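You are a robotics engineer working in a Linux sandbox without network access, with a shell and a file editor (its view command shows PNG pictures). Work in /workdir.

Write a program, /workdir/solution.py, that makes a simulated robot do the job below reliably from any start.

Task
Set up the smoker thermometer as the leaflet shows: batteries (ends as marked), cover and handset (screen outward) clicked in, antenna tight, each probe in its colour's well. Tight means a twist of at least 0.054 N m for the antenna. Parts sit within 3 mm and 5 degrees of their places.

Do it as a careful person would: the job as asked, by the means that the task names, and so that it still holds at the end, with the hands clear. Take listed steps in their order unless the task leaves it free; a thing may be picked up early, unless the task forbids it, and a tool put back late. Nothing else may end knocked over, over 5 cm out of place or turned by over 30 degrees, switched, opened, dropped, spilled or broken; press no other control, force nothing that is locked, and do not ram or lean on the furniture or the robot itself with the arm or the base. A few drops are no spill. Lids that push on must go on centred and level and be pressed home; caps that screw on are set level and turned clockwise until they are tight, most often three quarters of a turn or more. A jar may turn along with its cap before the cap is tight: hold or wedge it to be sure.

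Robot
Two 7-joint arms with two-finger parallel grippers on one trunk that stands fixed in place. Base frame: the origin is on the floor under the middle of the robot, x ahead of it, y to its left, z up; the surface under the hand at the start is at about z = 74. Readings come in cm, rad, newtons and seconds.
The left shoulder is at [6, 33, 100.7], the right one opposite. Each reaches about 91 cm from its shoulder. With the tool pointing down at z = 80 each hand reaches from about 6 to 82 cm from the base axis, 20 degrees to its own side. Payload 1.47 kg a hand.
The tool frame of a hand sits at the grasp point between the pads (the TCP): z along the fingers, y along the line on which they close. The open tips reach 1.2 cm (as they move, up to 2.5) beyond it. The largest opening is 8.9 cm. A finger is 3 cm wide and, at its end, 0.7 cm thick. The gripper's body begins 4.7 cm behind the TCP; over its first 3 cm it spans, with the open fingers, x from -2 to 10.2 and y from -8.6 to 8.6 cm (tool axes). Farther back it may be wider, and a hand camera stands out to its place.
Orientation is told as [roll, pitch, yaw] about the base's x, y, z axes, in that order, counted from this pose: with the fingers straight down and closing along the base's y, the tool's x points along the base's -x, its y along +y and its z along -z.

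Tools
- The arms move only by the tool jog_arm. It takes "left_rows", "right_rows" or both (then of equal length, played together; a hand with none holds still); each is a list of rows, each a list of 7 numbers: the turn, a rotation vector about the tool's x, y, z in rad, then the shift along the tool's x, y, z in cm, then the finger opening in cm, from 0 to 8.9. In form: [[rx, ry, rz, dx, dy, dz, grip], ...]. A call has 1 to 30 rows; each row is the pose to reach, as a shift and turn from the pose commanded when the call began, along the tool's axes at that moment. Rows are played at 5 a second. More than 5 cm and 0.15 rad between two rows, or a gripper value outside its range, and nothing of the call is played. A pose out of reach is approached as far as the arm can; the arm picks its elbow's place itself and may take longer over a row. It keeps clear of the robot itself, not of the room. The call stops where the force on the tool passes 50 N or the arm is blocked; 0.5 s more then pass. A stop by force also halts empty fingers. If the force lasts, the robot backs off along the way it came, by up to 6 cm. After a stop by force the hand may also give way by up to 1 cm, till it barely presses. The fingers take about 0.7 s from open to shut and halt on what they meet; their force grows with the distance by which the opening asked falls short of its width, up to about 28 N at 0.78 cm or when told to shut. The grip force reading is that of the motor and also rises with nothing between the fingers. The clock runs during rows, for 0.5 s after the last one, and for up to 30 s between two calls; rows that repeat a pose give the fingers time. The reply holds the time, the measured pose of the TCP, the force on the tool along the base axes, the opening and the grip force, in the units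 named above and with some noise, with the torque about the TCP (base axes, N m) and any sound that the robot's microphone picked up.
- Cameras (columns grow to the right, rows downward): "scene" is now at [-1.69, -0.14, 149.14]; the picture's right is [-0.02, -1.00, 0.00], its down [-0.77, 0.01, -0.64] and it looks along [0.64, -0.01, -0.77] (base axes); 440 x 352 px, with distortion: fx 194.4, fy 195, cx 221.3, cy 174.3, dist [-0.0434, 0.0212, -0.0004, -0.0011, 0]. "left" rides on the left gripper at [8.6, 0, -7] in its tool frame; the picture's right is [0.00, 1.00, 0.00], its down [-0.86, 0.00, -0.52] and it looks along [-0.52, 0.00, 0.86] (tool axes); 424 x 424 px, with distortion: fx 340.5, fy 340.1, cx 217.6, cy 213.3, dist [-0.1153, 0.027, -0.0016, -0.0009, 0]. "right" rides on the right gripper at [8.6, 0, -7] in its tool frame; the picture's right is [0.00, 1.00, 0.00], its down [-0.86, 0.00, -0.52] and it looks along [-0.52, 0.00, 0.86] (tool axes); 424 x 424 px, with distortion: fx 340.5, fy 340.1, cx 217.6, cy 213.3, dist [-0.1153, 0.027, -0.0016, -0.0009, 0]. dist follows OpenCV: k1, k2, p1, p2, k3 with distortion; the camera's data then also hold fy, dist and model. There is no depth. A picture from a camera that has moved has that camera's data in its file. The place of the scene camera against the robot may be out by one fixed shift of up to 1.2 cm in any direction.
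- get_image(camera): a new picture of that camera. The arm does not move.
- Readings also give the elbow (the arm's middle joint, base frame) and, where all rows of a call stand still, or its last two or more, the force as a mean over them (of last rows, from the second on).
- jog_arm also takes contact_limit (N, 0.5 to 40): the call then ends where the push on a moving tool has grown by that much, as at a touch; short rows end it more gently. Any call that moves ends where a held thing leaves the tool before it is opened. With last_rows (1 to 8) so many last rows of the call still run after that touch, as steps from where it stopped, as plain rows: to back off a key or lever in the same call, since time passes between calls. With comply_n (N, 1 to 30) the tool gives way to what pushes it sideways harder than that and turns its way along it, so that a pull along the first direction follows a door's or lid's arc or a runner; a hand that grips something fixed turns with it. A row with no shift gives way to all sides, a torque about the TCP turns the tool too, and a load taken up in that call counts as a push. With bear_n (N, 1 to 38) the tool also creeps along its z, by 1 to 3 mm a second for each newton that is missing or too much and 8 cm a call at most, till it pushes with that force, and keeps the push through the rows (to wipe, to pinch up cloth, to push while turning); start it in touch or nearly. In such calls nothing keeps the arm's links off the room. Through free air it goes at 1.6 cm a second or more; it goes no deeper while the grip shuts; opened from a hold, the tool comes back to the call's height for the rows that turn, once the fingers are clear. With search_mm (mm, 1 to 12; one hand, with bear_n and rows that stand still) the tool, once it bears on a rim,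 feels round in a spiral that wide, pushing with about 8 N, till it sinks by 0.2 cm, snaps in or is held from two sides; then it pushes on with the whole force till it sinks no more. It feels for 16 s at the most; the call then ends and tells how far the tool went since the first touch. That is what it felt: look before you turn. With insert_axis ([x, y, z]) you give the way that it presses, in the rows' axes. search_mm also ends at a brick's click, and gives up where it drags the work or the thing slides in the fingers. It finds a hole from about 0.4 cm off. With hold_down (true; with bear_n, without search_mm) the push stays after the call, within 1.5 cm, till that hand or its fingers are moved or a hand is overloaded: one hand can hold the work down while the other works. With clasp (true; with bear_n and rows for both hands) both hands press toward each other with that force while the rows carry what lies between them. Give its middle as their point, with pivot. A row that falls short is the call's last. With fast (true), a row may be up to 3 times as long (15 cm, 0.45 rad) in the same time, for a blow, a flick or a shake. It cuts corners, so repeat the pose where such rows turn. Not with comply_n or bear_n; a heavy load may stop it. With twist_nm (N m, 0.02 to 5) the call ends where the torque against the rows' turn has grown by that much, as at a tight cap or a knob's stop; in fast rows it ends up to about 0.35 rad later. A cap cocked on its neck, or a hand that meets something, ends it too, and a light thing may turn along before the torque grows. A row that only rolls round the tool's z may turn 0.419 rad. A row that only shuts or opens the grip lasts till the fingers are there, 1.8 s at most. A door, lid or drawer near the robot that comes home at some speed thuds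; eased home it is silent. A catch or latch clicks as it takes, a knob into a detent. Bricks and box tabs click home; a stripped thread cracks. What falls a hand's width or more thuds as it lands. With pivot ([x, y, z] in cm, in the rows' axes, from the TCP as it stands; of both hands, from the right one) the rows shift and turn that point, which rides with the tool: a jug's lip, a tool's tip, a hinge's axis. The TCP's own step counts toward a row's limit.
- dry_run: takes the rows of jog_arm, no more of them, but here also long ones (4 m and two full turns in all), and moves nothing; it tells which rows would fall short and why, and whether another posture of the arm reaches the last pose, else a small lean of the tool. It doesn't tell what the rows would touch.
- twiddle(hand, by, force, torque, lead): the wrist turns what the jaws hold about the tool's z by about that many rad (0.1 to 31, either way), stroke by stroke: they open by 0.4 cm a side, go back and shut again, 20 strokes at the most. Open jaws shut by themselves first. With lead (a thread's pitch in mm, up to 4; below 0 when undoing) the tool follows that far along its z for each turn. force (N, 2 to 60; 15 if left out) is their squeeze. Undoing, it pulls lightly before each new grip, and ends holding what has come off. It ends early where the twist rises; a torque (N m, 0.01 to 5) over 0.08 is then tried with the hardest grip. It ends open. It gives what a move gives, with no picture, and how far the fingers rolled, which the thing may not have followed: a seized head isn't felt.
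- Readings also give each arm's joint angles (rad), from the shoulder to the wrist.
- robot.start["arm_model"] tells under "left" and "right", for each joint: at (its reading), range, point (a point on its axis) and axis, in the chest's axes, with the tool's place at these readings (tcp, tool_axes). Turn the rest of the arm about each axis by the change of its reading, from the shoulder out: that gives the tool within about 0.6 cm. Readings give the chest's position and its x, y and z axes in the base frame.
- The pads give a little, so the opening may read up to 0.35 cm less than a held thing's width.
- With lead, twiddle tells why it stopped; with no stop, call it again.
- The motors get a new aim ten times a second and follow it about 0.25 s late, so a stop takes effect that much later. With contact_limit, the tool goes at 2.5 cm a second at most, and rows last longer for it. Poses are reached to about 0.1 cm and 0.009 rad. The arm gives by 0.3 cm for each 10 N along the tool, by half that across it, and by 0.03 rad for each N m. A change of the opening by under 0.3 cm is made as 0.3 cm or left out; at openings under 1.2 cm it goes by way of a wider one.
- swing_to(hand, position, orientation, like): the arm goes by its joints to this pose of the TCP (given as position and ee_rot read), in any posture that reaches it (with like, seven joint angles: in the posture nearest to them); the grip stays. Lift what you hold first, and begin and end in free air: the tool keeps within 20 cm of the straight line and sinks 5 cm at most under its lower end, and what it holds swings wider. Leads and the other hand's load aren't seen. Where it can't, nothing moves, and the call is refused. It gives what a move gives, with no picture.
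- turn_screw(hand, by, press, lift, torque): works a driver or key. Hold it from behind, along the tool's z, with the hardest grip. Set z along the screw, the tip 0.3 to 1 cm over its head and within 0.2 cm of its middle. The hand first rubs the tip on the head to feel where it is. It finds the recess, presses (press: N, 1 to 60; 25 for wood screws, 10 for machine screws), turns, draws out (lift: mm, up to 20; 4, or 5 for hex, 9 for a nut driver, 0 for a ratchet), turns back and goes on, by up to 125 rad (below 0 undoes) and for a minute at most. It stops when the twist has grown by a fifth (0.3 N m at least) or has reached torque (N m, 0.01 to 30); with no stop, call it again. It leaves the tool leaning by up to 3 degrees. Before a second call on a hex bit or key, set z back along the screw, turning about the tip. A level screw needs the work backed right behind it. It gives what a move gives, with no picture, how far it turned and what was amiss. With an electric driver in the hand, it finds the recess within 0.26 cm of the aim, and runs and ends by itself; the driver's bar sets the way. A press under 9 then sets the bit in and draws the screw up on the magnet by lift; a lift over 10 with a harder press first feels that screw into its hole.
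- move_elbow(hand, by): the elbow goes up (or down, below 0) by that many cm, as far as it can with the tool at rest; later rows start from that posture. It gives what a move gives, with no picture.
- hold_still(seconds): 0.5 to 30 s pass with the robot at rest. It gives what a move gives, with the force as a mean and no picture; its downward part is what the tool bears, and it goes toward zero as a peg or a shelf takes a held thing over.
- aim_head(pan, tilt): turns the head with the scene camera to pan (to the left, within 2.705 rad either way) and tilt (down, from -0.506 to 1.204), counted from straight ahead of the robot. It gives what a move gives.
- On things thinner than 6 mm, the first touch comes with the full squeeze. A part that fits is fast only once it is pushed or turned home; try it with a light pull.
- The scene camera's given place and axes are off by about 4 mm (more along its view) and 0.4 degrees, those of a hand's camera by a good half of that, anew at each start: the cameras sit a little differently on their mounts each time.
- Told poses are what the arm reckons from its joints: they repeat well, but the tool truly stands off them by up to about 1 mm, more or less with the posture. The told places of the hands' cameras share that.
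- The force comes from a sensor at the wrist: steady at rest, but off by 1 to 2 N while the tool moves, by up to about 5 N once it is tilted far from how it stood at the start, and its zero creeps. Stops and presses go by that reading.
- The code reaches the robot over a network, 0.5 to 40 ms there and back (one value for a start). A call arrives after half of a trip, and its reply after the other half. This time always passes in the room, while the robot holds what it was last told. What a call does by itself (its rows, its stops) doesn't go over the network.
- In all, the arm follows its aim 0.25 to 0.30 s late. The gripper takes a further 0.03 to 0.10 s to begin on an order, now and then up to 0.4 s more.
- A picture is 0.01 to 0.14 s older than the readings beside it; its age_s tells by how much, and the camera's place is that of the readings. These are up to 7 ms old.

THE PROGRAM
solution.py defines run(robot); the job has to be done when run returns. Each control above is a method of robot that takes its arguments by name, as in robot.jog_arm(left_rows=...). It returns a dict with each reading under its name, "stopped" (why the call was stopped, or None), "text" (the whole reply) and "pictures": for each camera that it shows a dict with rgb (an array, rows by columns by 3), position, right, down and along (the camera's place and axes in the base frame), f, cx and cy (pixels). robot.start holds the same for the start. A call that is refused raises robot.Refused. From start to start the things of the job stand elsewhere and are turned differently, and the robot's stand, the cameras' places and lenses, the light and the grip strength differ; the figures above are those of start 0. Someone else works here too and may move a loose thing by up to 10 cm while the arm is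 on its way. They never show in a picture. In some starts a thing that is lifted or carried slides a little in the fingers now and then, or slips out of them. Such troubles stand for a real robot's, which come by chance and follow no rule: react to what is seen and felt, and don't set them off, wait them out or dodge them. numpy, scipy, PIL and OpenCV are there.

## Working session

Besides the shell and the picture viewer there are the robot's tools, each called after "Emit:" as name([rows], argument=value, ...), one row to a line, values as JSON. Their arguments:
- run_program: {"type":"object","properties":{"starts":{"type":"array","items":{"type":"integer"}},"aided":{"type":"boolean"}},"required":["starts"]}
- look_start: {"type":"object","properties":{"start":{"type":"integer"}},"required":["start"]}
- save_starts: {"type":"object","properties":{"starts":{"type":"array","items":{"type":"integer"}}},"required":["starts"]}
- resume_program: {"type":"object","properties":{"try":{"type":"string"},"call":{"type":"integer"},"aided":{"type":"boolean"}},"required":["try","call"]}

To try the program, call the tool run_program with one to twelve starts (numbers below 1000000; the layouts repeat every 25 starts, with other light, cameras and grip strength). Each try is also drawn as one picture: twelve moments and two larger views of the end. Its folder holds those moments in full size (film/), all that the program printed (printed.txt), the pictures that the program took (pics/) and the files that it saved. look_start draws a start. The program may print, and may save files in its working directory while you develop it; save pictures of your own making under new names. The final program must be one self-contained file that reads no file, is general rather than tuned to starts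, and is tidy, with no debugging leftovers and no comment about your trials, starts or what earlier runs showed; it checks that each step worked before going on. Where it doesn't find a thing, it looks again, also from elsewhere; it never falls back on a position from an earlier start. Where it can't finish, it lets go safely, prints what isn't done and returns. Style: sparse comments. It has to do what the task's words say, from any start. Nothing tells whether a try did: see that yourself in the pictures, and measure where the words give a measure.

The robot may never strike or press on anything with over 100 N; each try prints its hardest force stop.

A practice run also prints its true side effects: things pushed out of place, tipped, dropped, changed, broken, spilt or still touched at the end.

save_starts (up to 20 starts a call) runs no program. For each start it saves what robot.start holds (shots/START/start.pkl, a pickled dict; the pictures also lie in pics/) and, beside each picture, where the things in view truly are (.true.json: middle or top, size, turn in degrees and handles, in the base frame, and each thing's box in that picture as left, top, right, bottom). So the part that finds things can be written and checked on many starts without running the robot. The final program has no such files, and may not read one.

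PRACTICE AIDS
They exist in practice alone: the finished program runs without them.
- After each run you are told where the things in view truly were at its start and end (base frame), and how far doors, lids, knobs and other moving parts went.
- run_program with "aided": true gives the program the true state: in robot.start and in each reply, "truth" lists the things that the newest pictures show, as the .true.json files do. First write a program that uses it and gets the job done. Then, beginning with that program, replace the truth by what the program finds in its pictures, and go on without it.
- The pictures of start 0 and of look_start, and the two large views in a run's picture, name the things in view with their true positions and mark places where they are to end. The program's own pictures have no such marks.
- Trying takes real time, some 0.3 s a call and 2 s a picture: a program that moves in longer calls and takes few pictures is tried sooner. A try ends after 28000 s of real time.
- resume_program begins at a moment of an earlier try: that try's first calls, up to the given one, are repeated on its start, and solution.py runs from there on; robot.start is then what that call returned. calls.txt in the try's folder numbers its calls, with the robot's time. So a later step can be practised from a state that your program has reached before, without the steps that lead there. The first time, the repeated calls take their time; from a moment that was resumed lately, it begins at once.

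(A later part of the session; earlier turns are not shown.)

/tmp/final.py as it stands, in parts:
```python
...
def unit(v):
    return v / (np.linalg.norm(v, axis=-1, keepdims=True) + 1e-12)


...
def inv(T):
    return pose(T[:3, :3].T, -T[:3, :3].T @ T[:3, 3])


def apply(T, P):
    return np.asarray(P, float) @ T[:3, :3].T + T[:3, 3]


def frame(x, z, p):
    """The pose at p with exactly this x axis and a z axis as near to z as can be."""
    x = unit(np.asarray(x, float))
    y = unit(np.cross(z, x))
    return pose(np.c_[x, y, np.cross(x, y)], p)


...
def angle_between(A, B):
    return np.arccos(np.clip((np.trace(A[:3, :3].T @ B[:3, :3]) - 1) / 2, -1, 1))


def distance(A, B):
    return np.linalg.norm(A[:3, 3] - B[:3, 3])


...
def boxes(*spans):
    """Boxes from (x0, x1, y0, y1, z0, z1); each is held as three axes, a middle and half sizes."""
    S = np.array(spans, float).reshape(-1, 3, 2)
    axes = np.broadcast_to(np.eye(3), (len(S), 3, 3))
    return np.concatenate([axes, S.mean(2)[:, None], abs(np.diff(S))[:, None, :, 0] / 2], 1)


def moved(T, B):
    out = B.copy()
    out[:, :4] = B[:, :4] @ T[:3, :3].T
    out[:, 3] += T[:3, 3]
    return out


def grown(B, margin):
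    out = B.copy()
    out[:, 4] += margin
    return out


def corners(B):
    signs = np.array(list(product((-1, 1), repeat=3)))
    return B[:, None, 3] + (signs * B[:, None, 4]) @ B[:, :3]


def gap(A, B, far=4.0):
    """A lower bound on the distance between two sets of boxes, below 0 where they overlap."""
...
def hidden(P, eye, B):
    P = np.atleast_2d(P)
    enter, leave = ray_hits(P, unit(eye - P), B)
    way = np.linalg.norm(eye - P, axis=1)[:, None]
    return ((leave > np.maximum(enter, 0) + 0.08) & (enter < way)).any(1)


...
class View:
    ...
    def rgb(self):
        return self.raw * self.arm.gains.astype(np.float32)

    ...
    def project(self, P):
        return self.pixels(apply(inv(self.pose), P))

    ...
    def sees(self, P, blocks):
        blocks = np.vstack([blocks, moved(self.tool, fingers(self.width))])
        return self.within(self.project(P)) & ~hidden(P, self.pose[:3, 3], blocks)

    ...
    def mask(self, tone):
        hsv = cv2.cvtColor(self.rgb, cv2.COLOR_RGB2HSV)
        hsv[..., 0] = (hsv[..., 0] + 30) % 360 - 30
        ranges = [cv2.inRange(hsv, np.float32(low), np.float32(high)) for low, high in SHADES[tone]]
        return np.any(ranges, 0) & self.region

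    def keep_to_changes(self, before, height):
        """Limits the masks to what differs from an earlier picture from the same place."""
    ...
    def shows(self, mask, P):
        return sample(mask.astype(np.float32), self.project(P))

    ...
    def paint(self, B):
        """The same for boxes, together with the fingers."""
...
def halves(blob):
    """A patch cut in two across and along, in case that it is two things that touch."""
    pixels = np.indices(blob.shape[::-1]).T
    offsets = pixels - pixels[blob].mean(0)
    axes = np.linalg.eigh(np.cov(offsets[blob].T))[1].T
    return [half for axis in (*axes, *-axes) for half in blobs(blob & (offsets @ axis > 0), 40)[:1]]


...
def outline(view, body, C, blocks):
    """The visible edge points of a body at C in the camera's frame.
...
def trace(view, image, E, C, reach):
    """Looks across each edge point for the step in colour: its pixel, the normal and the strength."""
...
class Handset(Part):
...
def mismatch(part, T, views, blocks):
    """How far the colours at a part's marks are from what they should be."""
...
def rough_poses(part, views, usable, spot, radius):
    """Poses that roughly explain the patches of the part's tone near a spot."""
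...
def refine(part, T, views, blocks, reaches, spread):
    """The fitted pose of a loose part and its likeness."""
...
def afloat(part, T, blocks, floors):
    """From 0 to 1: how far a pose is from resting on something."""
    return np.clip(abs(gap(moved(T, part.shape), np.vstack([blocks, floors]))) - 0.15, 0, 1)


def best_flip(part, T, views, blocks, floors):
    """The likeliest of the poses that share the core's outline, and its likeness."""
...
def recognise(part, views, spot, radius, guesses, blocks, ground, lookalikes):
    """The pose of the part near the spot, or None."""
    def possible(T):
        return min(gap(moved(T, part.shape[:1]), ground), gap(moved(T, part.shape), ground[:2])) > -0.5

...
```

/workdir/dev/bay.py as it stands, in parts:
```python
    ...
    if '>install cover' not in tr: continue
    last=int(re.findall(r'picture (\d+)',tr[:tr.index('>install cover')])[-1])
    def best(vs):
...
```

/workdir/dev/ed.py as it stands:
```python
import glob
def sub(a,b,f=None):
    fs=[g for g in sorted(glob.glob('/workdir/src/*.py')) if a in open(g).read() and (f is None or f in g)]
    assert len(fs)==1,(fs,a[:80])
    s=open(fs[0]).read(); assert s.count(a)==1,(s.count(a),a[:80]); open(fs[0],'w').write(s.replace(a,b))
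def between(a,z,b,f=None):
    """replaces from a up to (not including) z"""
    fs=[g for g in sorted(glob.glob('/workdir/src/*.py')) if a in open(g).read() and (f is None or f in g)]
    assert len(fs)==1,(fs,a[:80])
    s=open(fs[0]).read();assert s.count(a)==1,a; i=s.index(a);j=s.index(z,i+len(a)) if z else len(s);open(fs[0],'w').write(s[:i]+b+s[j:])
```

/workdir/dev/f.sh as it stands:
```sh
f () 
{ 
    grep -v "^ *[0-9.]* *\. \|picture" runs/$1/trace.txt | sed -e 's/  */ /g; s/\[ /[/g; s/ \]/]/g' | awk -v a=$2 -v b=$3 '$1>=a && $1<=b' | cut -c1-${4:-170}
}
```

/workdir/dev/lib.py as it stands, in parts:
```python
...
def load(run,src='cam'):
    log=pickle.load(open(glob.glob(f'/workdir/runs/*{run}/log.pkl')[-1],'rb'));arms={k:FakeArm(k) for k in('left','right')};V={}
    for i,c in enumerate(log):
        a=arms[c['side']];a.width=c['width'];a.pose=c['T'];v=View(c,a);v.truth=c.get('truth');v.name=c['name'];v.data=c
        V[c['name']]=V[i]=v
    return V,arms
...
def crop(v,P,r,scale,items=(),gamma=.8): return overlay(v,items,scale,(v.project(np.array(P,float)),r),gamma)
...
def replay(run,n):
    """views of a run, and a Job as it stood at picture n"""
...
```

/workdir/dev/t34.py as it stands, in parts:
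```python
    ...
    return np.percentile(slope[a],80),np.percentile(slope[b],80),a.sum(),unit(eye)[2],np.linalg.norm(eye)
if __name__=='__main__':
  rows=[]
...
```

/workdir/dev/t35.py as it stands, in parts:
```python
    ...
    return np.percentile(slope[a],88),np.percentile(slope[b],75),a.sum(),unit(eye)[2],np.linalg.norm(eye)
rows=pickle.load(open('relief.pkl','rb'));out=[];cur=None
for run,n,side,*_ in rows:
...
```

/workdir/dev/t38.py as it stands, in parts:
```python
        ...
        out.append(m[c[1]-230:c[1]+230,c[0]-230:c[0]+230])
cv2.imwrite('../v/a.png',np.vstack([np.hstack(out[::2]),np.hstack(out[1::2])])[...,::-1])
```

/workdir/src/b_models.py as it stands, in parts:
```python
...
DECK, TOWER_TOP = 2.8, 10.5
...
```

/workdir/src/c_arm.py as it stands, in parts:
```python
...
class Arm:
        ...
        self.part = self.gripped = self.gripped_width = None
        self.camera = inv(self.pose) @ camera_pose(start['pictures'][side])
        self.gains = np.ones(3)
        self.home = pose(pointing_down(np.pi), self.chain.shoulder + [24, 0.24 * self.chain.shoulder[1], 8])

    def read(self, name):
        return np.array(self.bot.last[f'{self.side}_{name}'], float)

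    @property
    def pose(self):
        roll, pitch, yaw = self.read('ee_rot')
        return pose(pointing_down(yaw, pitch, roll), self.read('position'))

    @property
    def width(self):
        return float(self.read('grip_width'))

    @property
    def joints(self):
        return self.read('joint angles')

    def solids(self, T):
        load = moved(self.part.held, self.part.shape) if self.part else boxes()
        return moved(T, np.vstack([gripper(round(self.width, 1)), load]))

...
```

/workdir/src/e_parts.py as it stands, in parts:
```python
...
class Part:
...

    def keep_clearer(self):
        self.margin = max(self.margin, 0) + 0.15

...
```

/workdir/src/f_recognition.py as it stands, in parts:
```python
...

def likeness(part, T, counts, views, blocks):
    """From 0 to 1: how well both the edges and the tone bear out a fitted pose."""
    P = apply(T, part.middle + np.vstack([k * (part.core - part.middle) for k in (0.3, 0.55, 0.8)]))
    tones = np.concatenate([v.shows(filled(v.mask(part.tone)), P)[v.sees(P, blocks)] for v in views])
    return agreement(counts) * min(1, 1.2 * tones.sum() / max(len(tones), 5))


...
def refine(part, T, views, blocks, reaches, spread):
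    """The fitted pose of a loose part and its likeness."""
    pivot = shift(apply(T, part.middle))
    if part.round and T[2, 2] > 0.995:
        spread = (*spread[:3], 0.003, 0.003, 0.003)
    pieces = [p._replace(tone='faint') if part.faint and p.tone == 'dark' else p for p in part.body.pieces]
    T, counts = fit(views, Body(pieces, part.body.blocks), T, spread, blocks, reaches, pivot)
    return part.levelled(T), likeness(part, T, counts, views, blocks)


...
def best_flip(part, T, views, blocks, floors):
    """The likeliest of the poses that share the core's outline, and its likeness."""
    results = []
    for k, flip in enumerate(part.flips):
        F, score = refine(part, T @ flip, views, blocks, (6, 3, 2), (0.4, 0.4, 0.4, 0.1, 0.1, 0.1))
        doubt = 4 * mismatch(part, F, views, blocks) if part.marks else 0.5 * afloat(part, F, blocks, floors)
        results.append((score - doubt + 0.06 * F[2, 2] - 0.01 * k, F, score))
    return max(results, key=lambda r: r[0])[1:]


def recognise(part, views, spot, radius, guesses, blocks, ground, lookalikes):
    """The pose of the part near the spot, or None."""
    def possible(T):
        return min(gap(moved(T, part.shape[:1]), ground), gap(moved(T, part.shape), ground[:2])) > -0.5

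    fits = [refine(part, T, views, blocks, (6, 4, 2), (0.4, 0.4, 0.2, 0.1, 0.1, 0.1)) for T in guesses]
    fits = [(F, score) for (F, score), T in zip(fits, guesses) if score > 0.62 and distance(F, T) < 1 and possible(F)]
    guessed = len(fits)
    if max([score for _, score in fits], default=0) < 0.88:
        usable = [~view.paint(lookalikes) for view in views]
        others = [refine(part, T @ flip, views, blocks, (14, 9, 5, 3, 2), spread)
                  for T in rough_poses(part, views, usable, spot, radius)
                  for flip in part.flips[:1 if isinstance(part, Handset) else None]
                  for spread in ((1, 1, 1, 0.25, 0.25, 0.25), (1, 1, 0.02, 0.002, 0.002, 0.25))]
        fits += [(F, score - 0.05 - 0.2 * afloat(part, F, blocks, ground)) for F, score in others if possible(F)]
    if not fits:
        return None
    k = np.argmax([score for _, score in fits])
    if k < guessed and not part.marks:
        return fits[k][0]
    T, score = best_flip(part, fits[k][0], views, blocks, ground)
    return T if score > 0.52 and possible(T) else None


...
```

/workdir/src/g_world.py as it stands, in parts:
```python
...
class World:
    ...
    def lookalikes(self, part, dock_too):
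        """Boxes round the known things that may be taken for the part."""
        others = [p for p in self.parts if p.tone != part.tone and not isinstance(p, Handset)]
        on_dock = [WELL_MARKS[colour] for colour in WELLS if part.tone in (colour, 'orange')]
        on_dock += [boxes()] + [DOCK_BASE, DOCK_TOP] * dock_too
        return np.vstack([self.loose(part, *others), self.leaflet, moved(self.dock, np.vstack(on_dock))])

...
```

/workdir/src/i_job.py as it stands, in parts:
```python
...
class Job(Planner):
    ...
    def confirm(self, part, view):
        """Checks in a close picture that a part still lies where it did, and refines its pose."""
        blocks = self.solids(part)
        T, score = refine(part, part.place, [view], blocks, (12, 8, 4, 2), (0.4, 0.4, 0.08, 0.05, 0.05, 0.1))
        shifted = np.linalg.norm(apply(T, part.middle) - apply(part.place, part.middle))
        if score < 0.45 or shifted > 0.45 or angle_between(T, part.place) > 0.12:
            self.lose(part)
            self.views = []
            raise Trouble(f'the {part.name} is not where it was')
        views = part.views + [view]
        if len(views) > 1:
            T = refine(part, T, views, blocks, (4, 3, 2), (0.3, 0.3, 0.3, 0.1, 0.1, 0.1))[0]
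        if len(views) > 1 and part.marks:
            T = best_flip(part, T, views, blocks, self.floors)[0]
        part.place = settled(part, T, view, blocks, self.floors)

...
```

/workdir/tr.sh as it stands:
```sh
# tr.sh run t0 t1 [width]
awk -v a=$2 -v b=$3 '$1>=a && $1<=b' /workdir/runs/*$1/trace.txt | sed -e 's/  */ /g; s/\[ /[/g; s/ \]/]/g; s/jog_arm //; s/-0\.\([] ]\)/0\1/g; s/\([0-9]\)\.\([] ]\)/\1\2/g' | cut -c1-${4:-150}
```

View /workdir/v/a.png

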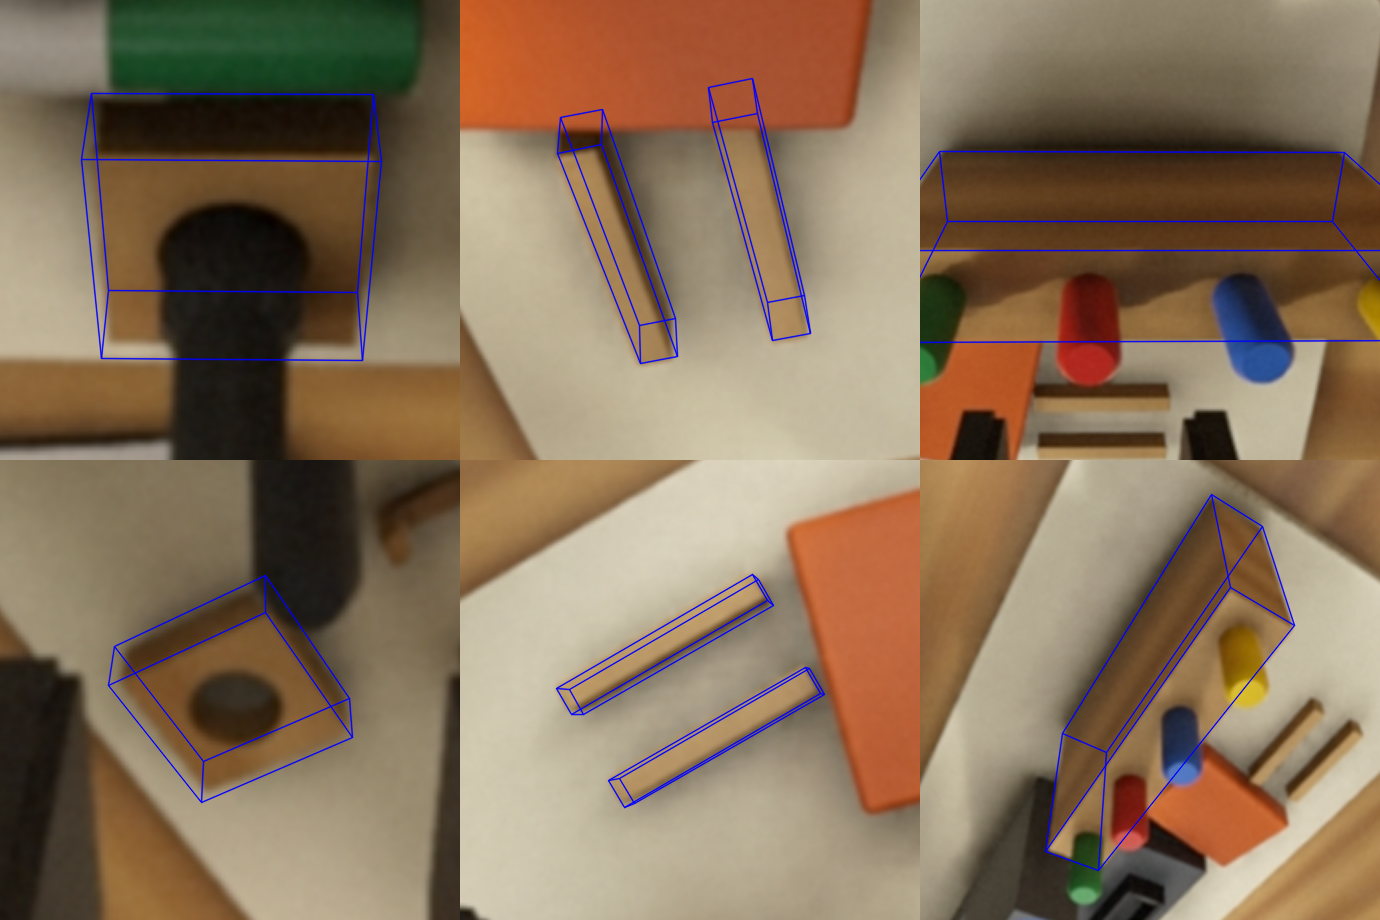

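```bash
cd /workdir && PYTHONPATH=dev python - <<'E'
from ed import *
sub('''def likeness(part, T, counts''','''def tab_mismatch(part, T, views, blocks):
    """The same for the cover, whose tab shows as shading on one of its faces."""
    face, misses = np.array(list(product(np.linspace(-3.3, 3.3, 56), np.linspace(-2.2, 2.2, 38), [0.1]))), []
    for view in views:
        side = np.sign(apply(inv(T), view.pose[:3, 3])[2])
        F = T @ part.flips[int(side < 0)]
        eye, P = apply(inv(F), view.pose[:3, 3]), apply(F, face)
        grey = cv2.GaussianBlur(view.rgb.mean(2), (0, 0), 0.1 * view.focal[0] / np.linalg.norm(eye))
        slopes = view.shows(np.hypot(*np.gradient(np.log(grey + 6))), P)
        seen, tab = view.sees(P + 0.3 * F[:3, 2], blocks), hidden(face, eye, grown(part.shape[1:2], 0.2))
        if unit(eye)[2] > 0.4 and min(seen[tab].mean(), seen[~tab].mean()) > 0.4:
            relief = np.percentile(slopes[seen & tab], 88) / (np.percentile(slopes[seen & ~tab], 75) + 1e-6)
            misses.append(np.interp(side * (relief - 1.55), (-0.3, 0.3), (0.3, 0)))
    return np.mean(misses) if misses else 0.15


def likeness(part, T, counts''')
sub('''        doubt = 4 * mismatch(part, F, views, blocks) if part.marks else 0.5 * afloat(part, F, blocks, floors)
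''','''        doubt = 4 * mismatch(part, F, views, blocks) if part.marks else 0.5 * afloat(part, F, blocks, floors)
        if isinstance(part, Cover):
            doubt += 3 * tab_mismatch(part, F, views, blocks)
''')
sub('''    if k < guessed and not part.marks:
''','''    if k < guessed and not part.two_faced:
''')
sub('''        if len(views) > 1 and part.marks:
''','''        if len(views) > 1 and part.two_faced:
''')
sub('''    def keep_clearer(self):''','''    @property
    def two_faced(self):
        """Whether it may lie flipped with hardly any change in its outline."""
        return bool(self.marks) or self.large

    def keep_clearer(self):''')
E
cd dev; cat > t39.py <<'E'
from lib import *
rows=pickle.load(open('relief.pkl','rb'));out=[];cur=None
for run,n,side,*_ in rows[::2]:
    if run!=cur: V,J=replay(run,25);part=J.parts[3];cur=run
    v=V[n];c=v.data;name,place,held,s=c['parts'][3];T=c['T']@held if side else place
    F,score=refine(part,T,[v],boxes(),(4,2),(.2,.2,.02,.01,.01,.02))
    out.append((run,n,side,F[2,2],tab_mismatch(part,F,[v],J.solids(part) if not side else boxes())))
m=np.array([o[4] for o in out]);print(len(m),(m==0).sum(),(m==.15).sum())
for o in out:
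    if o[4] not in (0,.15): print(o)
E
python t39.py; cat t37a.txt; cd ..; . dev/f.sh; f 046_start260 0 2000 150 | grep -n "cover\|<inspect\|<confirm" | sed -n 8,40p
```

```text
76 64 0
('046_start258', 45, False, np.float64(-0.9943417797022037), np.float64(0.3))
('046_start258', 51, False, np.float64(-0.9931034381624013), np.float64(0.3))
('046_start258', 58, True, np.float64(-0.023712152427343876), np.float64(0.3))
('046_start258', 64, True, np.float64(-0.0148305485165035), np.float64(0.3))
('046_start258', 70, True, np.float64(-0.0004479371316633389), np.float64(0.3))
('046_start260', 39, False, np.float64(-0.9782910552435058), np.float64(0.3))
('046_start260', 42, False, np.float64(-0.9970505938674643), np.float64(0.3))
('046_start260', 46, True, np.float64(0.0028263750988137674), np.float64(0.3))
('046_start260', 57, False, np.float64(-0.999616952937407), np.float64(0.3))
('046_start260', 64, True, np.float64(-0.015344911068864948), np.float64(0.3))
('046_start260', 69, False, np.float64(-0.9996883004825303), np.float64(0.3))
('046_start260', 75, False, np.float64(-0.9998404721547929), np.float64(0.3))
29: 57.5 >find cover
30: 57.5 >inspect_dock cover
31: 57.5 <inspect_dock False None
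32: 57.5 >inspect cover [50.82 20.77 76.]
33: 61.2 <inspect True T([49.08 21.03 75.51] x[0.99 -0.06 0.11] z[-0.11 -0.01 0.99])
37: 61.2 <inspect_dock False None
39: 61.2 <inspect True T([68.1 18.82 75.91] x[-0.01 0. -1.] z[0.97 -0.24 -0.01])
43: 61.2 <inspect_dock False None
45: 61.2 <inspect True T([61.91 21.43 75.94] x[0.01 -0.03 -1.] z[-0.3 0.95 -0.04])
49: 61.2 <inspect_dock False None
51: 61.2 <inspect True T([68.51 24.14 75.92] x[-0.03 0.01 -1.] z[-0.96 0.27 0.03])
62: 97.8 <confirm None T([68.5 24.07 75.9] x[0. -0. -1.] z[-0.95 0.3 -0.])
74: 112.3 >recover battery
79: 116.4 <inspect_dock False None
81: 125.1 <inspect True T([69. 24.85 76.03] x[-0.05 0.01 -1.] z[-0.98 0.21 0.05])
88: 145.0 <confirm None T([69.04 24.79 75.9] x[-0. 0. -1.] z[-0.98 0.22 0.])
113: 203.3 <confirm None T([61.89 21.49 75.9] x[0. -0. -1.] z[-0.3 0.95 -0.])
137: 269.1 <confirm None T([68.18 18.84 75.9] x[0. -0. -1.] z[0.97 -0.25 0.])
163: 316.2 >install cover
164: 319.0 >bring cover
165: 319.0 >pick cover
168: 327.2 >confirm cover view35
169: 327.2 <confirm None T([49.07 21.07 75.56] x[0.99 -0.07 0.12] z[-0.12 -0. 0.99])
173: 332.4 >take left cover grasp T([48.72 21.06 78.43] x[-0.99 0.07 -0.12] z[0.12 0. -0.99])
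176: 337.2 INJECT drop cover u 0.41
177: 340.7 !line_up Slipped('the cover slipped')
178: 340.7 !insert Slipped('the cover slipped')
179: 340.7 !bring Slipped('the cover slipped')
180: 340.7 !install Slipped('the cover slipped')
181: 340.7 >recover cover
183: 345.2 >install cover
184: 345.2 >find cover
185: 345.2 >inspect_dock cover
```

```bash
cd /workdir; for r in 046_start260 046_start258; do sh tr.sh $r 0 2000 150 | grep -v "^[0-9.]* \. " | awk '/INJECT drop cover/{f=1} f' | grep "picture\|inspect\|confirm" | head -12; done; sh tr.sh 046_start251 0 2000 150 | grep -v "^[0-9.]* \. " | awk '/INJECT drop antenna/{f=1} f' | grep "picture\|inspect\|confirm\|!pick\|plan_pick\|!take" | head -30;  cat dev/t37a.txt
```

```text
 345.2 picture 36 left
 345.2 >inspect_dock cover
 352.1 picture 37 left
 355.1 picture 38 left
 355.1 <inspect_dock True T([55.55 12.74 76.78] x[0.99 -0.03 -0.1] z[-0.1 0.19 -0.98])
 365.2 picture 39 right
 365.2 >confirm cover view39
 365.2 <confirm None T([55.55 12.92 76.97] x[1 -0.04 -0.07] z[-0.07 0.02 -1])
 378.2 picture 40 right
 381.9 picture 41 left
 410.8 picture 42 right
 410.8 >inspect cover [55.56 12.93 77.17] [T([55.56 12.93 77.17] x[-1 0.03 0.07] z[-0.07 0.02 -1])]
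 302.5 picture 39 left
 302.5 >inspect_dock cover
 307.6 picture 40 left
 310.6 picture 41 left
 310.6 <inspect_dock False None
 312.5 picture 42 left
 312.5 >inspect cover [59.88 15.87 76]
 313.7 picture 43 left
 315.7 picture 44 left
 315.7 <inspect True T([59.81 16.04 76.58] x[-0.63 0.77 -0.09] z[0 -0.11 -0.99])
 321.2 picture 45 left
 321.2 >confirm cover view45
 546.2 picture 63 left
 607.7 picture 64 left
 607.7 >confirm antenna view64
 607.7 !confirm Trouble('the antenna is not where it was')
 611.0 picture 65 left
 611.0 >inspect antenna [63.24 4.4 81.86] [T([63.23 4.39 77.96] x[1 0 0] z[0 0 1])]
 613.2 picture 66 left
 613.2 <inspect False None
 613.2 >inspect_dock antenna
 620.1 picture 67 right
 627.1 picture 68 right
 627.1 <inspect_dock True T([64.59 2.9 79.18] x[-0.1 0 -0.99] z[-0.99 -0.02 0.1])
 627.1 <plan_pick Choice(7.5 right T([58.88 3.14 81.88] x[-0.58 -0.16 -0.8] z[0.81 -0.07 -0.58]) open 2.9) 
 644.7 picture 69 right
 644.7 >confirm antenna view69
 644.7 !confirm Trouble('the antenna is not where it was')
 644.7 !pick Trouble('the antenna is not where it was')
 651.2 picture 70 right
 651.2 >inspect antenna [63.19 4.3 81.86] [T([63.19 4.28 77.96] x[1 0 0] z[0 0 1])]
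 656.3 picture 71 right
 656.3 <inspect False None
 656.3 >inspect_dock antenna
 658.8 picture 72 right
 665.7 picture 73 right
 665.7 <inspect_dock True T([64.55 2.86 79.28] x[-0.09 0 -1] z[-1 -0.02 0.09])
 665.7 <plan_pick Choice(7.5 right T([58.4 3.1 81.95] x[-0.57 -0.16 -0.8] z[0.82 -0.07 -0.57]) open 2.9) 
 683.1 picture 74 right
 683.1 >confirm antenna view74
 683.1 !confirm Trouble('the antenna is not where it was')
 683.1 !pick Trouble('the antenna is not where it was')
```

```bash
cd /workdir && PYTHONPATH=dev python - <<'E'
from ed import *
between('def afloat(','def best_flip(','''def afloat(part, T, blocks, floors):
    """From 0 to 1: how far a pose is from resting on something with each of its halves."""
    around = np.vstack([blocks, floors])
    gaps = [-gap(moved(T, part.shape), around)]
    for axis, side in product(np.argsort(abs(T[2, :3]))[:2], (0, 1)):
        spans = corners(part.shape)[:, [0, -1]].transpose(0, 2, 1)
        spans[:, axis, side] = (np.maximum, np.minimum)[side](spans[:, axis, side], part.middle[axis])
        gaps.append(gap(moved(T, boxes(*spans[spans[:, axis, 0] < spans[:, axis, 1]])), around))
    return np.clip(max(gaps) - 0.15, 0, 1)


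''')
E
cd dev; cat > t40.py <<'E'
from lib import *
def dockcase(run,ns,k):
    V,J=replay(run,ns[0]);part=J.parts[k];part.faint=True;deck=apply(J.dock,DECK*Z);vs=[]
    for n in ns:
        b=[v for v in V[:ns[0]] if v.arm is V[n].arm and distance(v.tool,V[n].tool)<.15 and angle_between(v.tool,V[n].tool)<.02][0]
        V[n].keep_to_changes(b,deck[2]);vs.append(V[n])
    T=recognise(part,vs,deck,12,[],J.solids(part),J.ground,J.leaflet)
    print(run,ns,None if T is None else (apply(T,part.middle),T[:3,2],afloat(part,T,J.solids(part),J.ground)));return V,J,part,T,vs
if __name__=='__main__':
    dockcase('046_start260',[37,38],3)
    V,J=replay('046_start258',43);part=J.parts[3]
    T=recognise(part,[V[43],V[44]],np.array([59.88,15.87,76]),4,[],J.solids(part),J.ground,J.lookalikes(part,True));print(T[:3,3],T[:3,2])
    for ns in([67,68],[72,73],[77,78]): V,J,part,T,vs=dockcase('046_start251',ns,4)
    rows=[crop(v,[60.9,2.8,78.8],110,2,[(part.body,T,J.solids(part))]) for v in vs+[V[69]]]
    cv2.imwrite('../v/a.png',np.hstack(rows)[...,::-1])
E
rm -f ../v/a.png; python t40.py; cat t37a.txt
```

```text
046_start260 [37, 38] (array([55.554, 12.727, 76.777]), array([ 0.092, -0.196,  0.976]), np.float64(0.5594914333186674))
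[59.807 16.044 76.598] [-0.007  0.106  0.994]
046_start251 [67, 68] (array([60.854,  2.79 , 79.546]), array([ 0.997,  0.08 , -0.017]), np.float64(0.35225391615620205))
046_start251 [72, 73] None
046_start251 [77, 78] NoneTraceback (most recent call last):
  File "/workdir/dev/t40.py", line 14, in <module>
    rows=[crop(v,[60.9,2.8,78.8],110,2,[(part.body,T,J.solids(part))]) for v in vs+[V[69]]]
          ~~~~^^^^^^^^^^^^^^^^^^^^^^^^^^^^^^^^^^^^^^^^^^^^^^^^^^^^^^^^
  File "/workdir/dev/lib.py", line 37, in crop
    def crop(v,P,r,scale,items=(),gamma=.8): return overlay(v,items,scale,(v.project(np.array(P,float)),r),gamma)
                                                    ~~~~~~~^^^^^^^^^^^^^^^^^^^^^^^^^^^^^^^^^^^^^^^^^^^^^^^^^^^^^^
  File "/workdir/dev/lib.py", line 22, in overlay
    C=inv(v.pose)@T;E=outline(v,body,C,moved(inv(v.pose),blocks))
      ~~~~~~~~~~~^~
ValueError: matmul: Input operand 1 does not have enough dimensions (has 0, gufunc core with signature (n?,k),(k,m?)->(n?,m?) requires 1)
```

View /workdir/v/a.png

```text
The path /workdir/v/a.png does not exist. Please provide a valid path.
```

```bash
cd /workdir/dev; cat > t41.py <<'E'
from t40 import *
rows=[]
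for ns in([67,68],[72,73]):
    V,J,part,T,vs=dockcase('046_start251',ns,4)
    blocks=J.solids(part);deck=apply(J.dock,DECK*Z);usable=[~v.paint(J.leaflet) for v in vs]
    for R in rough_poses(part,vs,usable,deck,12):
        print('rough',apply(R,part.middle),R[:3,2])
        for flip in part.flips:
            for spread in ((1, 1, 1, 0.25, 0.25, 0.25), (1, 1, 0.02, 0.002, 0.002, 0.25)):
                F,s=refine(part,R@flip,vs,blocks,(14,9,5,3,2),spread);print('   ',apply(F,part.middle),F[:3,2],round(s,2),round(afloat(part,F,blocks,J.ground),2))
G=frame(-Z,[-1,-.03,-.05],[64.8,2.9,78.9]);G=frame(np.cross(Y,G[:3,2]),unit(np.array([-1,-.03,-.05])),G[:3,3])
rows=[crop(v,[60.9,2.8,78.8],110,2,[(part.body,G,J.solids(part))],.6) for v in vs+[V[69]]]
m=[cv2.resize(cv2.getRectSubPix((v.mask('dark')*255).astype('u1'),(220,220),tuple(np.clip(v.project(np.array([60.9,2.8,78.8])),110,314))),None,fx=2,fy=2) for v in vs+[V[69]]]
cv2.imwrite('../v/a.png',np.vstack([np.hstack(rows)[...,::-1],np.dstack([np.hstack(m)]*3)]))
E
rm -f ../v/a.png; python t41.py; cat t37a.txt
```

```text
046_start251 [67, 68] (array([60.854,  2.79 , 79.546]), array([ 0.997,  0.08 , -0.017]), np.float64(0.35225391615620205))
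rough [61.064  2.044 78.063] [-0.977  0.208 -0.052]
    [60.748  2.402 78.515] [-0.727  0.376 -0.574] 0.38 1.0
    [61.092  2.766 78.064] [-0.994  0.098 -0.052] 0.67 0.59
    [60.882  2.209 79.116] [ 0.958 -0.274 -0.085] 0.32 0.03
    [61.317  2.772 78.064] [0.999 0.005 0.052] 0.69 0.86
rough [60.625  1.887 79.824] [-0.977  0.208 -0.052]
    [60.506  2.797 79.819] [-1.    -0.019 -0.016] 0.52 0.8
    [60.487  2.77  79.827] [-0.999  0.002 -0.052] 0.45 0.67
    [60.802  2.812 79.687] [ 0.993 -0.104  0.061] 0.64 0.74
    [60.795  2.747 79.817] [ 0.993 -0.109  0.052] 0.52 0.85
rough [60.837  1.963 78.973] [-0.977  0.208 -0.052]
    [60.518  2.804 79.81 ] [-1.    -0.018 -0.016] 0.53 0.79
    [60.841  3.029 78.971] [-0.998 -0.047 -0.052] 0.49 0.0
    [60.796  2.855 79.639] [ 0.995 -0.092  0.047] 0.67 0.69
    [60.998  3.082 78.974] [ 0.998 -0.047  0.052] 0.4 0.22
rough [59.911  2.161 78.833] [-0.977  0.208 -0.052]
    [60.682  2.779 79.611] [-0.996 -0.005  0.091] 0.64 0.66
    [60.871  3.078 78.834] [-0.997 -0.059 -0.052] 0.54 0.0
    [60.828  2.503 79.959] [ 0.997  0.027 -0.069] 0.64 0.85
    [61.037  3.096 78.834] [ 0.998 -0.037  0.052] 0.45 0.09
046_start251 [72, 73] None
236 battery seat right found no free way for the arm [ 0.346  0.389  0.011  2.046 -0.207  0.595 -2.793] [ 0.719  0.944  0.     1.039 -0.246  1.135 -0.731]
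[[ -0.974  -0.166   0.152  57.605]
 [ -0.177   0.982  -0.062 -15.327]
 [ -0.139  -0.087  -0.986  81.206]
 [  0.      0.      0.      1.   ]] [[ 0.031  0.985  0.171 61.517]
 [ 0.99  -0.006 -0.143  9.439]
 [-0.14   0.174 -0.975 83.013]
 [ 0.     0.     0.     1.   ]]
5 5 False 1.2975141192547686 [np.float64(1.53), np.float64(-1.2), np.float64(1.99)]
11 11 False 1.2975141192547686 [np.float64(1.23), np.float64(1.95), np.float64(1.79)]
4 4 True 1.2975141192547686 [np.float64(1.51), np.float64(-2.44), np.float64(1.96)]
11 11 True 1.2975141192547686 [np.float64(1.1), np.float64(1.77), np.float64(1.44)]
20 20 False 1.2975141192547686 [np.float64(0.64), 4.0, np.float64(1.78)]
20 20 True 1.2975141192547686 [np.float64(0.36), 4.0, np.float64(1.42)]
```

View /workdir/v/a.png

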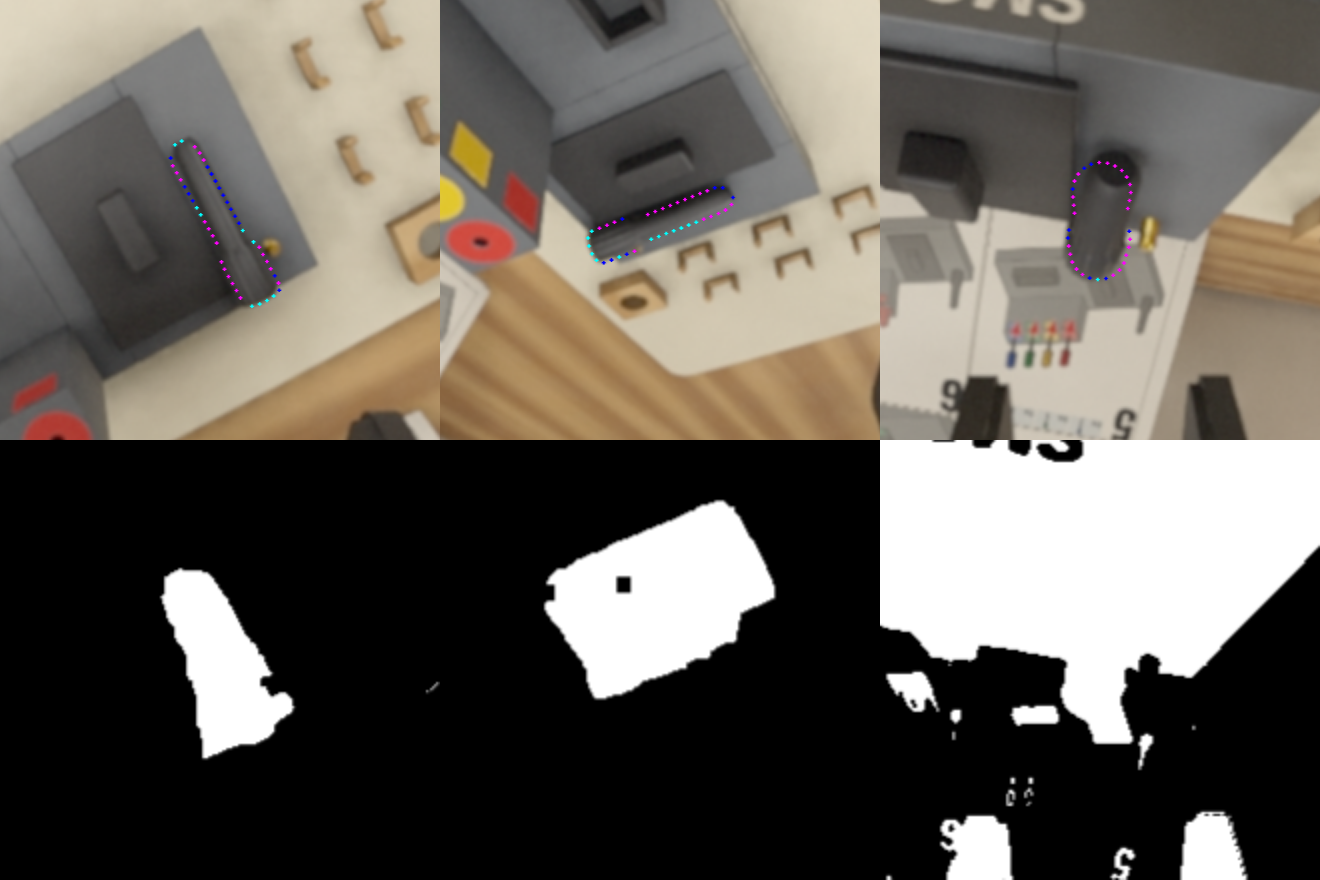

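```bash
cd /workdir/dev; sed -i 's/def dockcase(run,ns,k):/def dockcase(run,ns,k,bs=None):/; s/        V\[n\].keep_to_changes(b,deck/        b=V[bs[ns.index(n)]] if bs else b\n        V[n].keep_to_changes(b,deck/' t40.py; sed -i "s/dockcase('046_start251',ns,4)/dockcase('046_start251',ns,4,[60,61])/" t40.py t41.py; python t41.py; cd ..; grep -n "antenna" runs/046_start251/printed.txt | head -20; ls runs/046_start251; grep -l "inspect_dock True" runs/0[34]*/trace.txt | tr '\n' ' '
```

```text
046_start251 [67, 68] (array([60.854,  2.79 , 79.546]), array([ 0.997,  0.08 , -0.017]), np.float64(0.35225391615620205))
rough [61.064  2.044 78.063] [-0.977  0.208 -0.052]
    [60.748  2.402 78.515] [-0.727  0.376 -0.574] 0.38 1.0
    [61.092  2.766 78.064] [-0.994  0.098 -0.052] 0.67 0.59
    [60.882  2.209 79.116] [ 0.958 -0.274 -0.085] 0.32 0.03
    [61.317  2.772 78.064] [0.999 0.005 0.052] 0.69 0.86
rough [60.625  1.887 79.824] [-0.977  0.208 -0.052]
    [60.506  2.797 79.819] [-1.    -0.019 -0.016] 0.52 0.8
    [60.487  2.77  79.827] [-0.999  0.002 -0.052] 0.45 0.67
    [60.802  2.812 79.687] [ 0.993 -0.104  0.061] 0.64 0.74
    [60.795  2.747 79.817] [ 0.993 -0.109  0.052] 0.52 0.85
rough [60.837  1.963 78.973] [-0.977  0.208 -0.052]
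    [60.518  2.804 79.81 ] [-1.    -0.018 -0.016] 0.53 0.79
    [60.841  3.029 78.971] [-0.998 -0.047 -0.052] 0.49 0.0
    [60.796  2.855 79.639] [ 0.995 -0.092  0.047] 0.67 0.69
    [60.998  3.082 78.974] [ 0.998 -0.047  0.052] 0.4 0.22
rough [59.911  2.161 78.833] [-0.977  0.208 -0.052]
    [60.682  2.779 79.611] [-0.996 -0.005  0.091] 0.64 0.66
    [60.871  3.078 78.834] [-0.997 -0.059 -0.052] 0.54 0.0
    [60.828  2.503 79.959] [ 0.997  0.027 -0.069] 0.64 0.85
    [61.037  3.096 78.834] [ 0.998 -0.037  0.052] 0.45 0.09
046_start251 [72, 73] (array([60.87 ,  3.037, 78.867]), array([-0.996, -0.054, -0.074]), np.float64(0.0))
rough [61.082  2.032 78.131] [-0.977  0.208 -0.052]
    [60.764  2.369 78.543] [-0.718  0.386 -0.58 ] 0.43 1.0
    [61.07   2.722 78.132] [-0.994  0.096 -0.052] 0.62 0.52
    [60.833  2.612 78.884] [ 0.935  0.057 -0.351] 0.46 0.89
    [61.302  2.725 78.131] [0.999 0.004 0.052] 0.63 0.8
rough [60.649  1.877 79.865] [-0.977  0.208 -0.052]
    [60.474  2.754 79.876] [-1.    -0.022 -0.005] 0.52 0.9
    [60.464  2.748 79.867] [-0.999 -0.005 -0.052] 0.47 0.71
    [60.355  2.209 80.262] [ 0.922 -0.303  0.239] 0.43 1.0
    [60.787  2.702 79.861] [ 0.994 -0.098  0.052] 0.52 0.76
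rough [60.857  1.954 79.02 ] [-0.977  0.208 -0.052]
    [60.659  2.773 79.638] [-0.996 -0.018  0.089] 0.65 0.69
    [60.825  3.073 79.025] [-0.998  0.036 -0.052] 0.43 0.07
    [60.793  2.797 79.722] [ 0.994 -0.094  0.048] 0.63 0.66
    [60.963  3.039 79.02 ] [ 0.998 -0.039  0.052] 0.43 0.27
rough [59.935  2.18  78.833] [-0.977  0.208 -0.052]
    [60.661  2.766 79.643] [-0.995 -0.017  0.094] 0.66 0.69
    [60.875  3.039 78.834] [-0.997 -0.06  -0.052] 0.58 0.0
    [60.794  2.469 80.023] [ 0.997  0.032 -0.077] 0.64 0.92
    [61.033  3.056 78.833] [ 0.998 -0.038  0.052] 0.52 0.09
4:the antenna is not where it was; trying again
5:the antenna is not where it was; trying again
6:the antenna is not where it was; trying again
7:the fingers missed the antenna; trying again
8:the antenna is not where it was; trying again
9:the fingers missed the antenna; trying again
10:the antenna is not where it was; trying again
11:the fingers missed the antenna; trying again
12:Stopped: the fingers missed the antenna. Not done: antenna, red probe, yellow probe, green probe, blue probe, handset.
calls.txt
film
film.png
log.pkl
pics
printed.txt
solution.py
trace.txt
runs/037_start208/trace.txt runs/037_start220/trace.txt runs/037_start221/trace.txt runs/038_start216/trace.txt runs/038_start218/trace.txt runs/038_start220/trace.txt runs/038_start221/trace.txt runs/038_start226/trace.txt runs/046_start250/trace.txt runs/046_start251/trace.txt runs/046_start252/trace.txt runs/046_start253/trace.txt runs/046_start254/trace.txt runs/046_start256/trace.txt runs/046_start259/trace.txt runs/046_start260/trace.txt runs/046_start261/trace.txt 
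```

```bash
cd /workdir/dev; cat > t42.py <<'E'
from lib import *
import re
cases=[]
for f in sorted(glob.glob('/workdir/runs/03[78]_*/trace.txt')+glob.glob('/workdir/runs/046_*/trace.txt')):
    run=f.split('/')[-2];cur=None;first={}
    for l in open(f):
        m=re.search(r'>inspect_dock (cover|antenna)',l)
        if m: cur=(m[1],[])
        m=re.search(r'picture (\d+)',l)
        if m and cur: cur[1].append(int(m[1]))
        if '<inspect_dock' in l and cur:
            if len(cur[1])==2: cases.append((run,cur[0],cur[1],first.setdefault(cur[0],cur[1][0])))
            cur=None
last=None
for run,name,ns,first in cases:
    if len(sys.argv)>1 and name!=sys.argv[1]: continue
    try: V,J=replay(run,ns[0])
    except Exception as e: continue
    part=J.parts[3 if name=='cover' else 4];part.faint=True;deck=apply(J.dock,DECK*Z);vs=[]
    tr=[t for n in ns for t in V[n].truth or [] if name in t['name']]
    if not tr: continue
    c=np.array(tr[0].get('centre') or tr[0].get('middle'));d=apply(inv(J.dock),c)
    if abs(d[0])>8 or abs(d[1])>14: continue
    for n in ns:
        b=[v for v in V[:first] if v.arm is V[n].arm and distance(v.tool,V[n].tool)<.15 and angle_between(v.tool,V[n].tool)<.02][-1]
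        V[n].keep_to_changes(b,deck[2]);vs.append(V[n])
    T=recognise(part,vs,deck,12,[],J.solids(part),J.ground,J.leaflet)
    print(run,name,ns,d.round(1),None if T is None else ((apply(T,corners(part.shape).reshape(-1,3)).min(0)+apply(T,corners(part.shape).reshape(-1,3)).max(0))/2-c).round(2),None if T is None else T[:3,2].round(2),flush=True)
E
python t42.py; cd ..; PYTHONPATH=dev python - <<'E'
from ed import *
sub('''        spread = (*spread[:3], 0.003, 0.003, 0.003)
''','''        spread = (*spread[:3], 0.003, 0.003, 0.003)
    elif part.round and part.faint and afloat(part, T, blocks, boxes()) < 0.3:
        spread = (*spread[:2], 0.02, 0.005, 0.005, spread[5])
''')
sub('''        fits += [(F, score - 0.05 - 0.2 * afloat(part, F, blocks, ground)) for F, score in others if possible(F)]
''','''        fits += [(F, score - 0.05 - (0.4 if part.faint else 0.2) * afloat(part, F, blocks, ground))
                 for F, score in others if possible(F)]
''')
E
cd dev; echo; python t42.py
```

```text
037_start208 cover [42, 43] [ 1.  11.9  3.3] [-0.08 -0.13 -0.46] [0.06 0.33 0.94]
037_start221 cover [40, 41] [-0.1 10.9  3.4] [ 0.01 -0.   -0.46] [0.   0.28 0.96]
038_start219 antenna [101, 102] [-3.  13.4  0.8] None None
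038_start221 cover [42, 43] [ 0.5 11.1  3.3] [ 0.07  0.01 -0.31] [0.01 0.22 0.97]
038_start226 cover [43, 44] [-0.5 11.8  3.2] [-0.03 -0.03 -0.55] [-0.    0.31  0.95]
046_start251 antenna [67, 68] [1.7 8.2 3.6] [-0.06 -0.14  0.79] [ 1.    0.08 -0.02]
046_start251 antenna [72, 73] [1.7 8.3 3.6] [-0.01  0.37  0.2 ] [-1.   -0.05 -0.07]
046_start251 antenna [77, 78] [1.7 8.3 3.6] [-0.13  0.29  0.55] [-0.99 -0.07  0.14]
046_start251 antenna [82, 83] [1.7 8.4 3.6] [-0.09  0.21  0.67] [ 1.   -0.07  0.04]
046_start251 antenna [87, 88] [1.7 8.4 3.6] [-0.13  0.03  0.62] [ 1.   -0.02  0.08]
046_start251 antenna [92, 93] [1.7 8.3 3.6] [-0.01  0.39  0.22] [ 0.99 -0.13  0.06]
046_start251 antenna [97, 98] [1.7 8.2 3.6] [-0.03  0.34  0.3 ] [ 0.99 -0.13  0.05]
046_start252 antenna [62, 63] [ 6.6 13.9  3.9] None None
046_start253 antenna [54, 55] [ 6.8 13.9  3.9] None None
046_start259 antenna [50, 51] [ 7.3 13.1  3.9] None None
046_start261 antenna [102, 103] [ 6.3 13.5  3.9] [0.04 0.02 0.13] [-0.  0.  1.]

037_start208 cover [42, 43] [ 1.  11.9  3.3] [-0.08 -0.13 -0.46] [0.06 0.33 0.94]
037_start221 cover [40, 41] [-0.1 10.9  3.4] [ 0.01 -0.   -0.46] [0.   0.28 0.96]
038_start219 antenna [101, 102] [-3.  13.4  0.8] None None
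038_start221 cover [42, 43] [ 0.5 11.1  3.3] [ 0.07  0.01 -0.31] [0.01 0.22 0.97]
038_start226 cover [43, 44] [-0.5 11.8  3.2] [-0.03 -0.03 -0.55] [-0.    0.31  0.95]
046_start251 antenna [67, 68] [1.7 8.2 3.6] [-0.01  0.42  0.17] [-1.   -0.06 -0.05]
046_start251 antenna [72, 73] [1.7 8.3 3.6] [-0.01  0.38  0.17] [-1.   -0.06 -0.05]
046_start251 antenna [77, 78] [1.7 8.3 3.6] [-0.13  0.29  0.55] [-0.99 -0.07  0.14]
046_start251 antenna [82, 83] [1.7 8.4 3.6] [-0.02  0.27  0.17] [-1.   -0.04 -0.05]
046_start251 antenna [87, 88] [1.7 8.4 3.6] [-0.08  0.27  0.31] [-1.   -0.04 -0.05]
046_start251 antenna [92, 93] [1.7 8.3 3.6] [0.08 0.44 0.05] [ 0.99 -0.13  0.05]
046_start251 antenna [97, 98] [1.7 8.2 3.6] [-0.04 -0.14  0.17] [-1.    0.03 -0.05]
046_start252 antenna [62, 63] [ 6.6 13.9  3.9] None None
046_start253 antenna [54, 55] [ 6.8 13.9  3.9] None None
046_start259 antenna [50, 51] [ 7.3 13.1  3.9] None None
046_start261 antenna [102, 103] [ 6.3 13.5  3.9] [0.04 0.02 0.13] [-0.  0.  1.]
```

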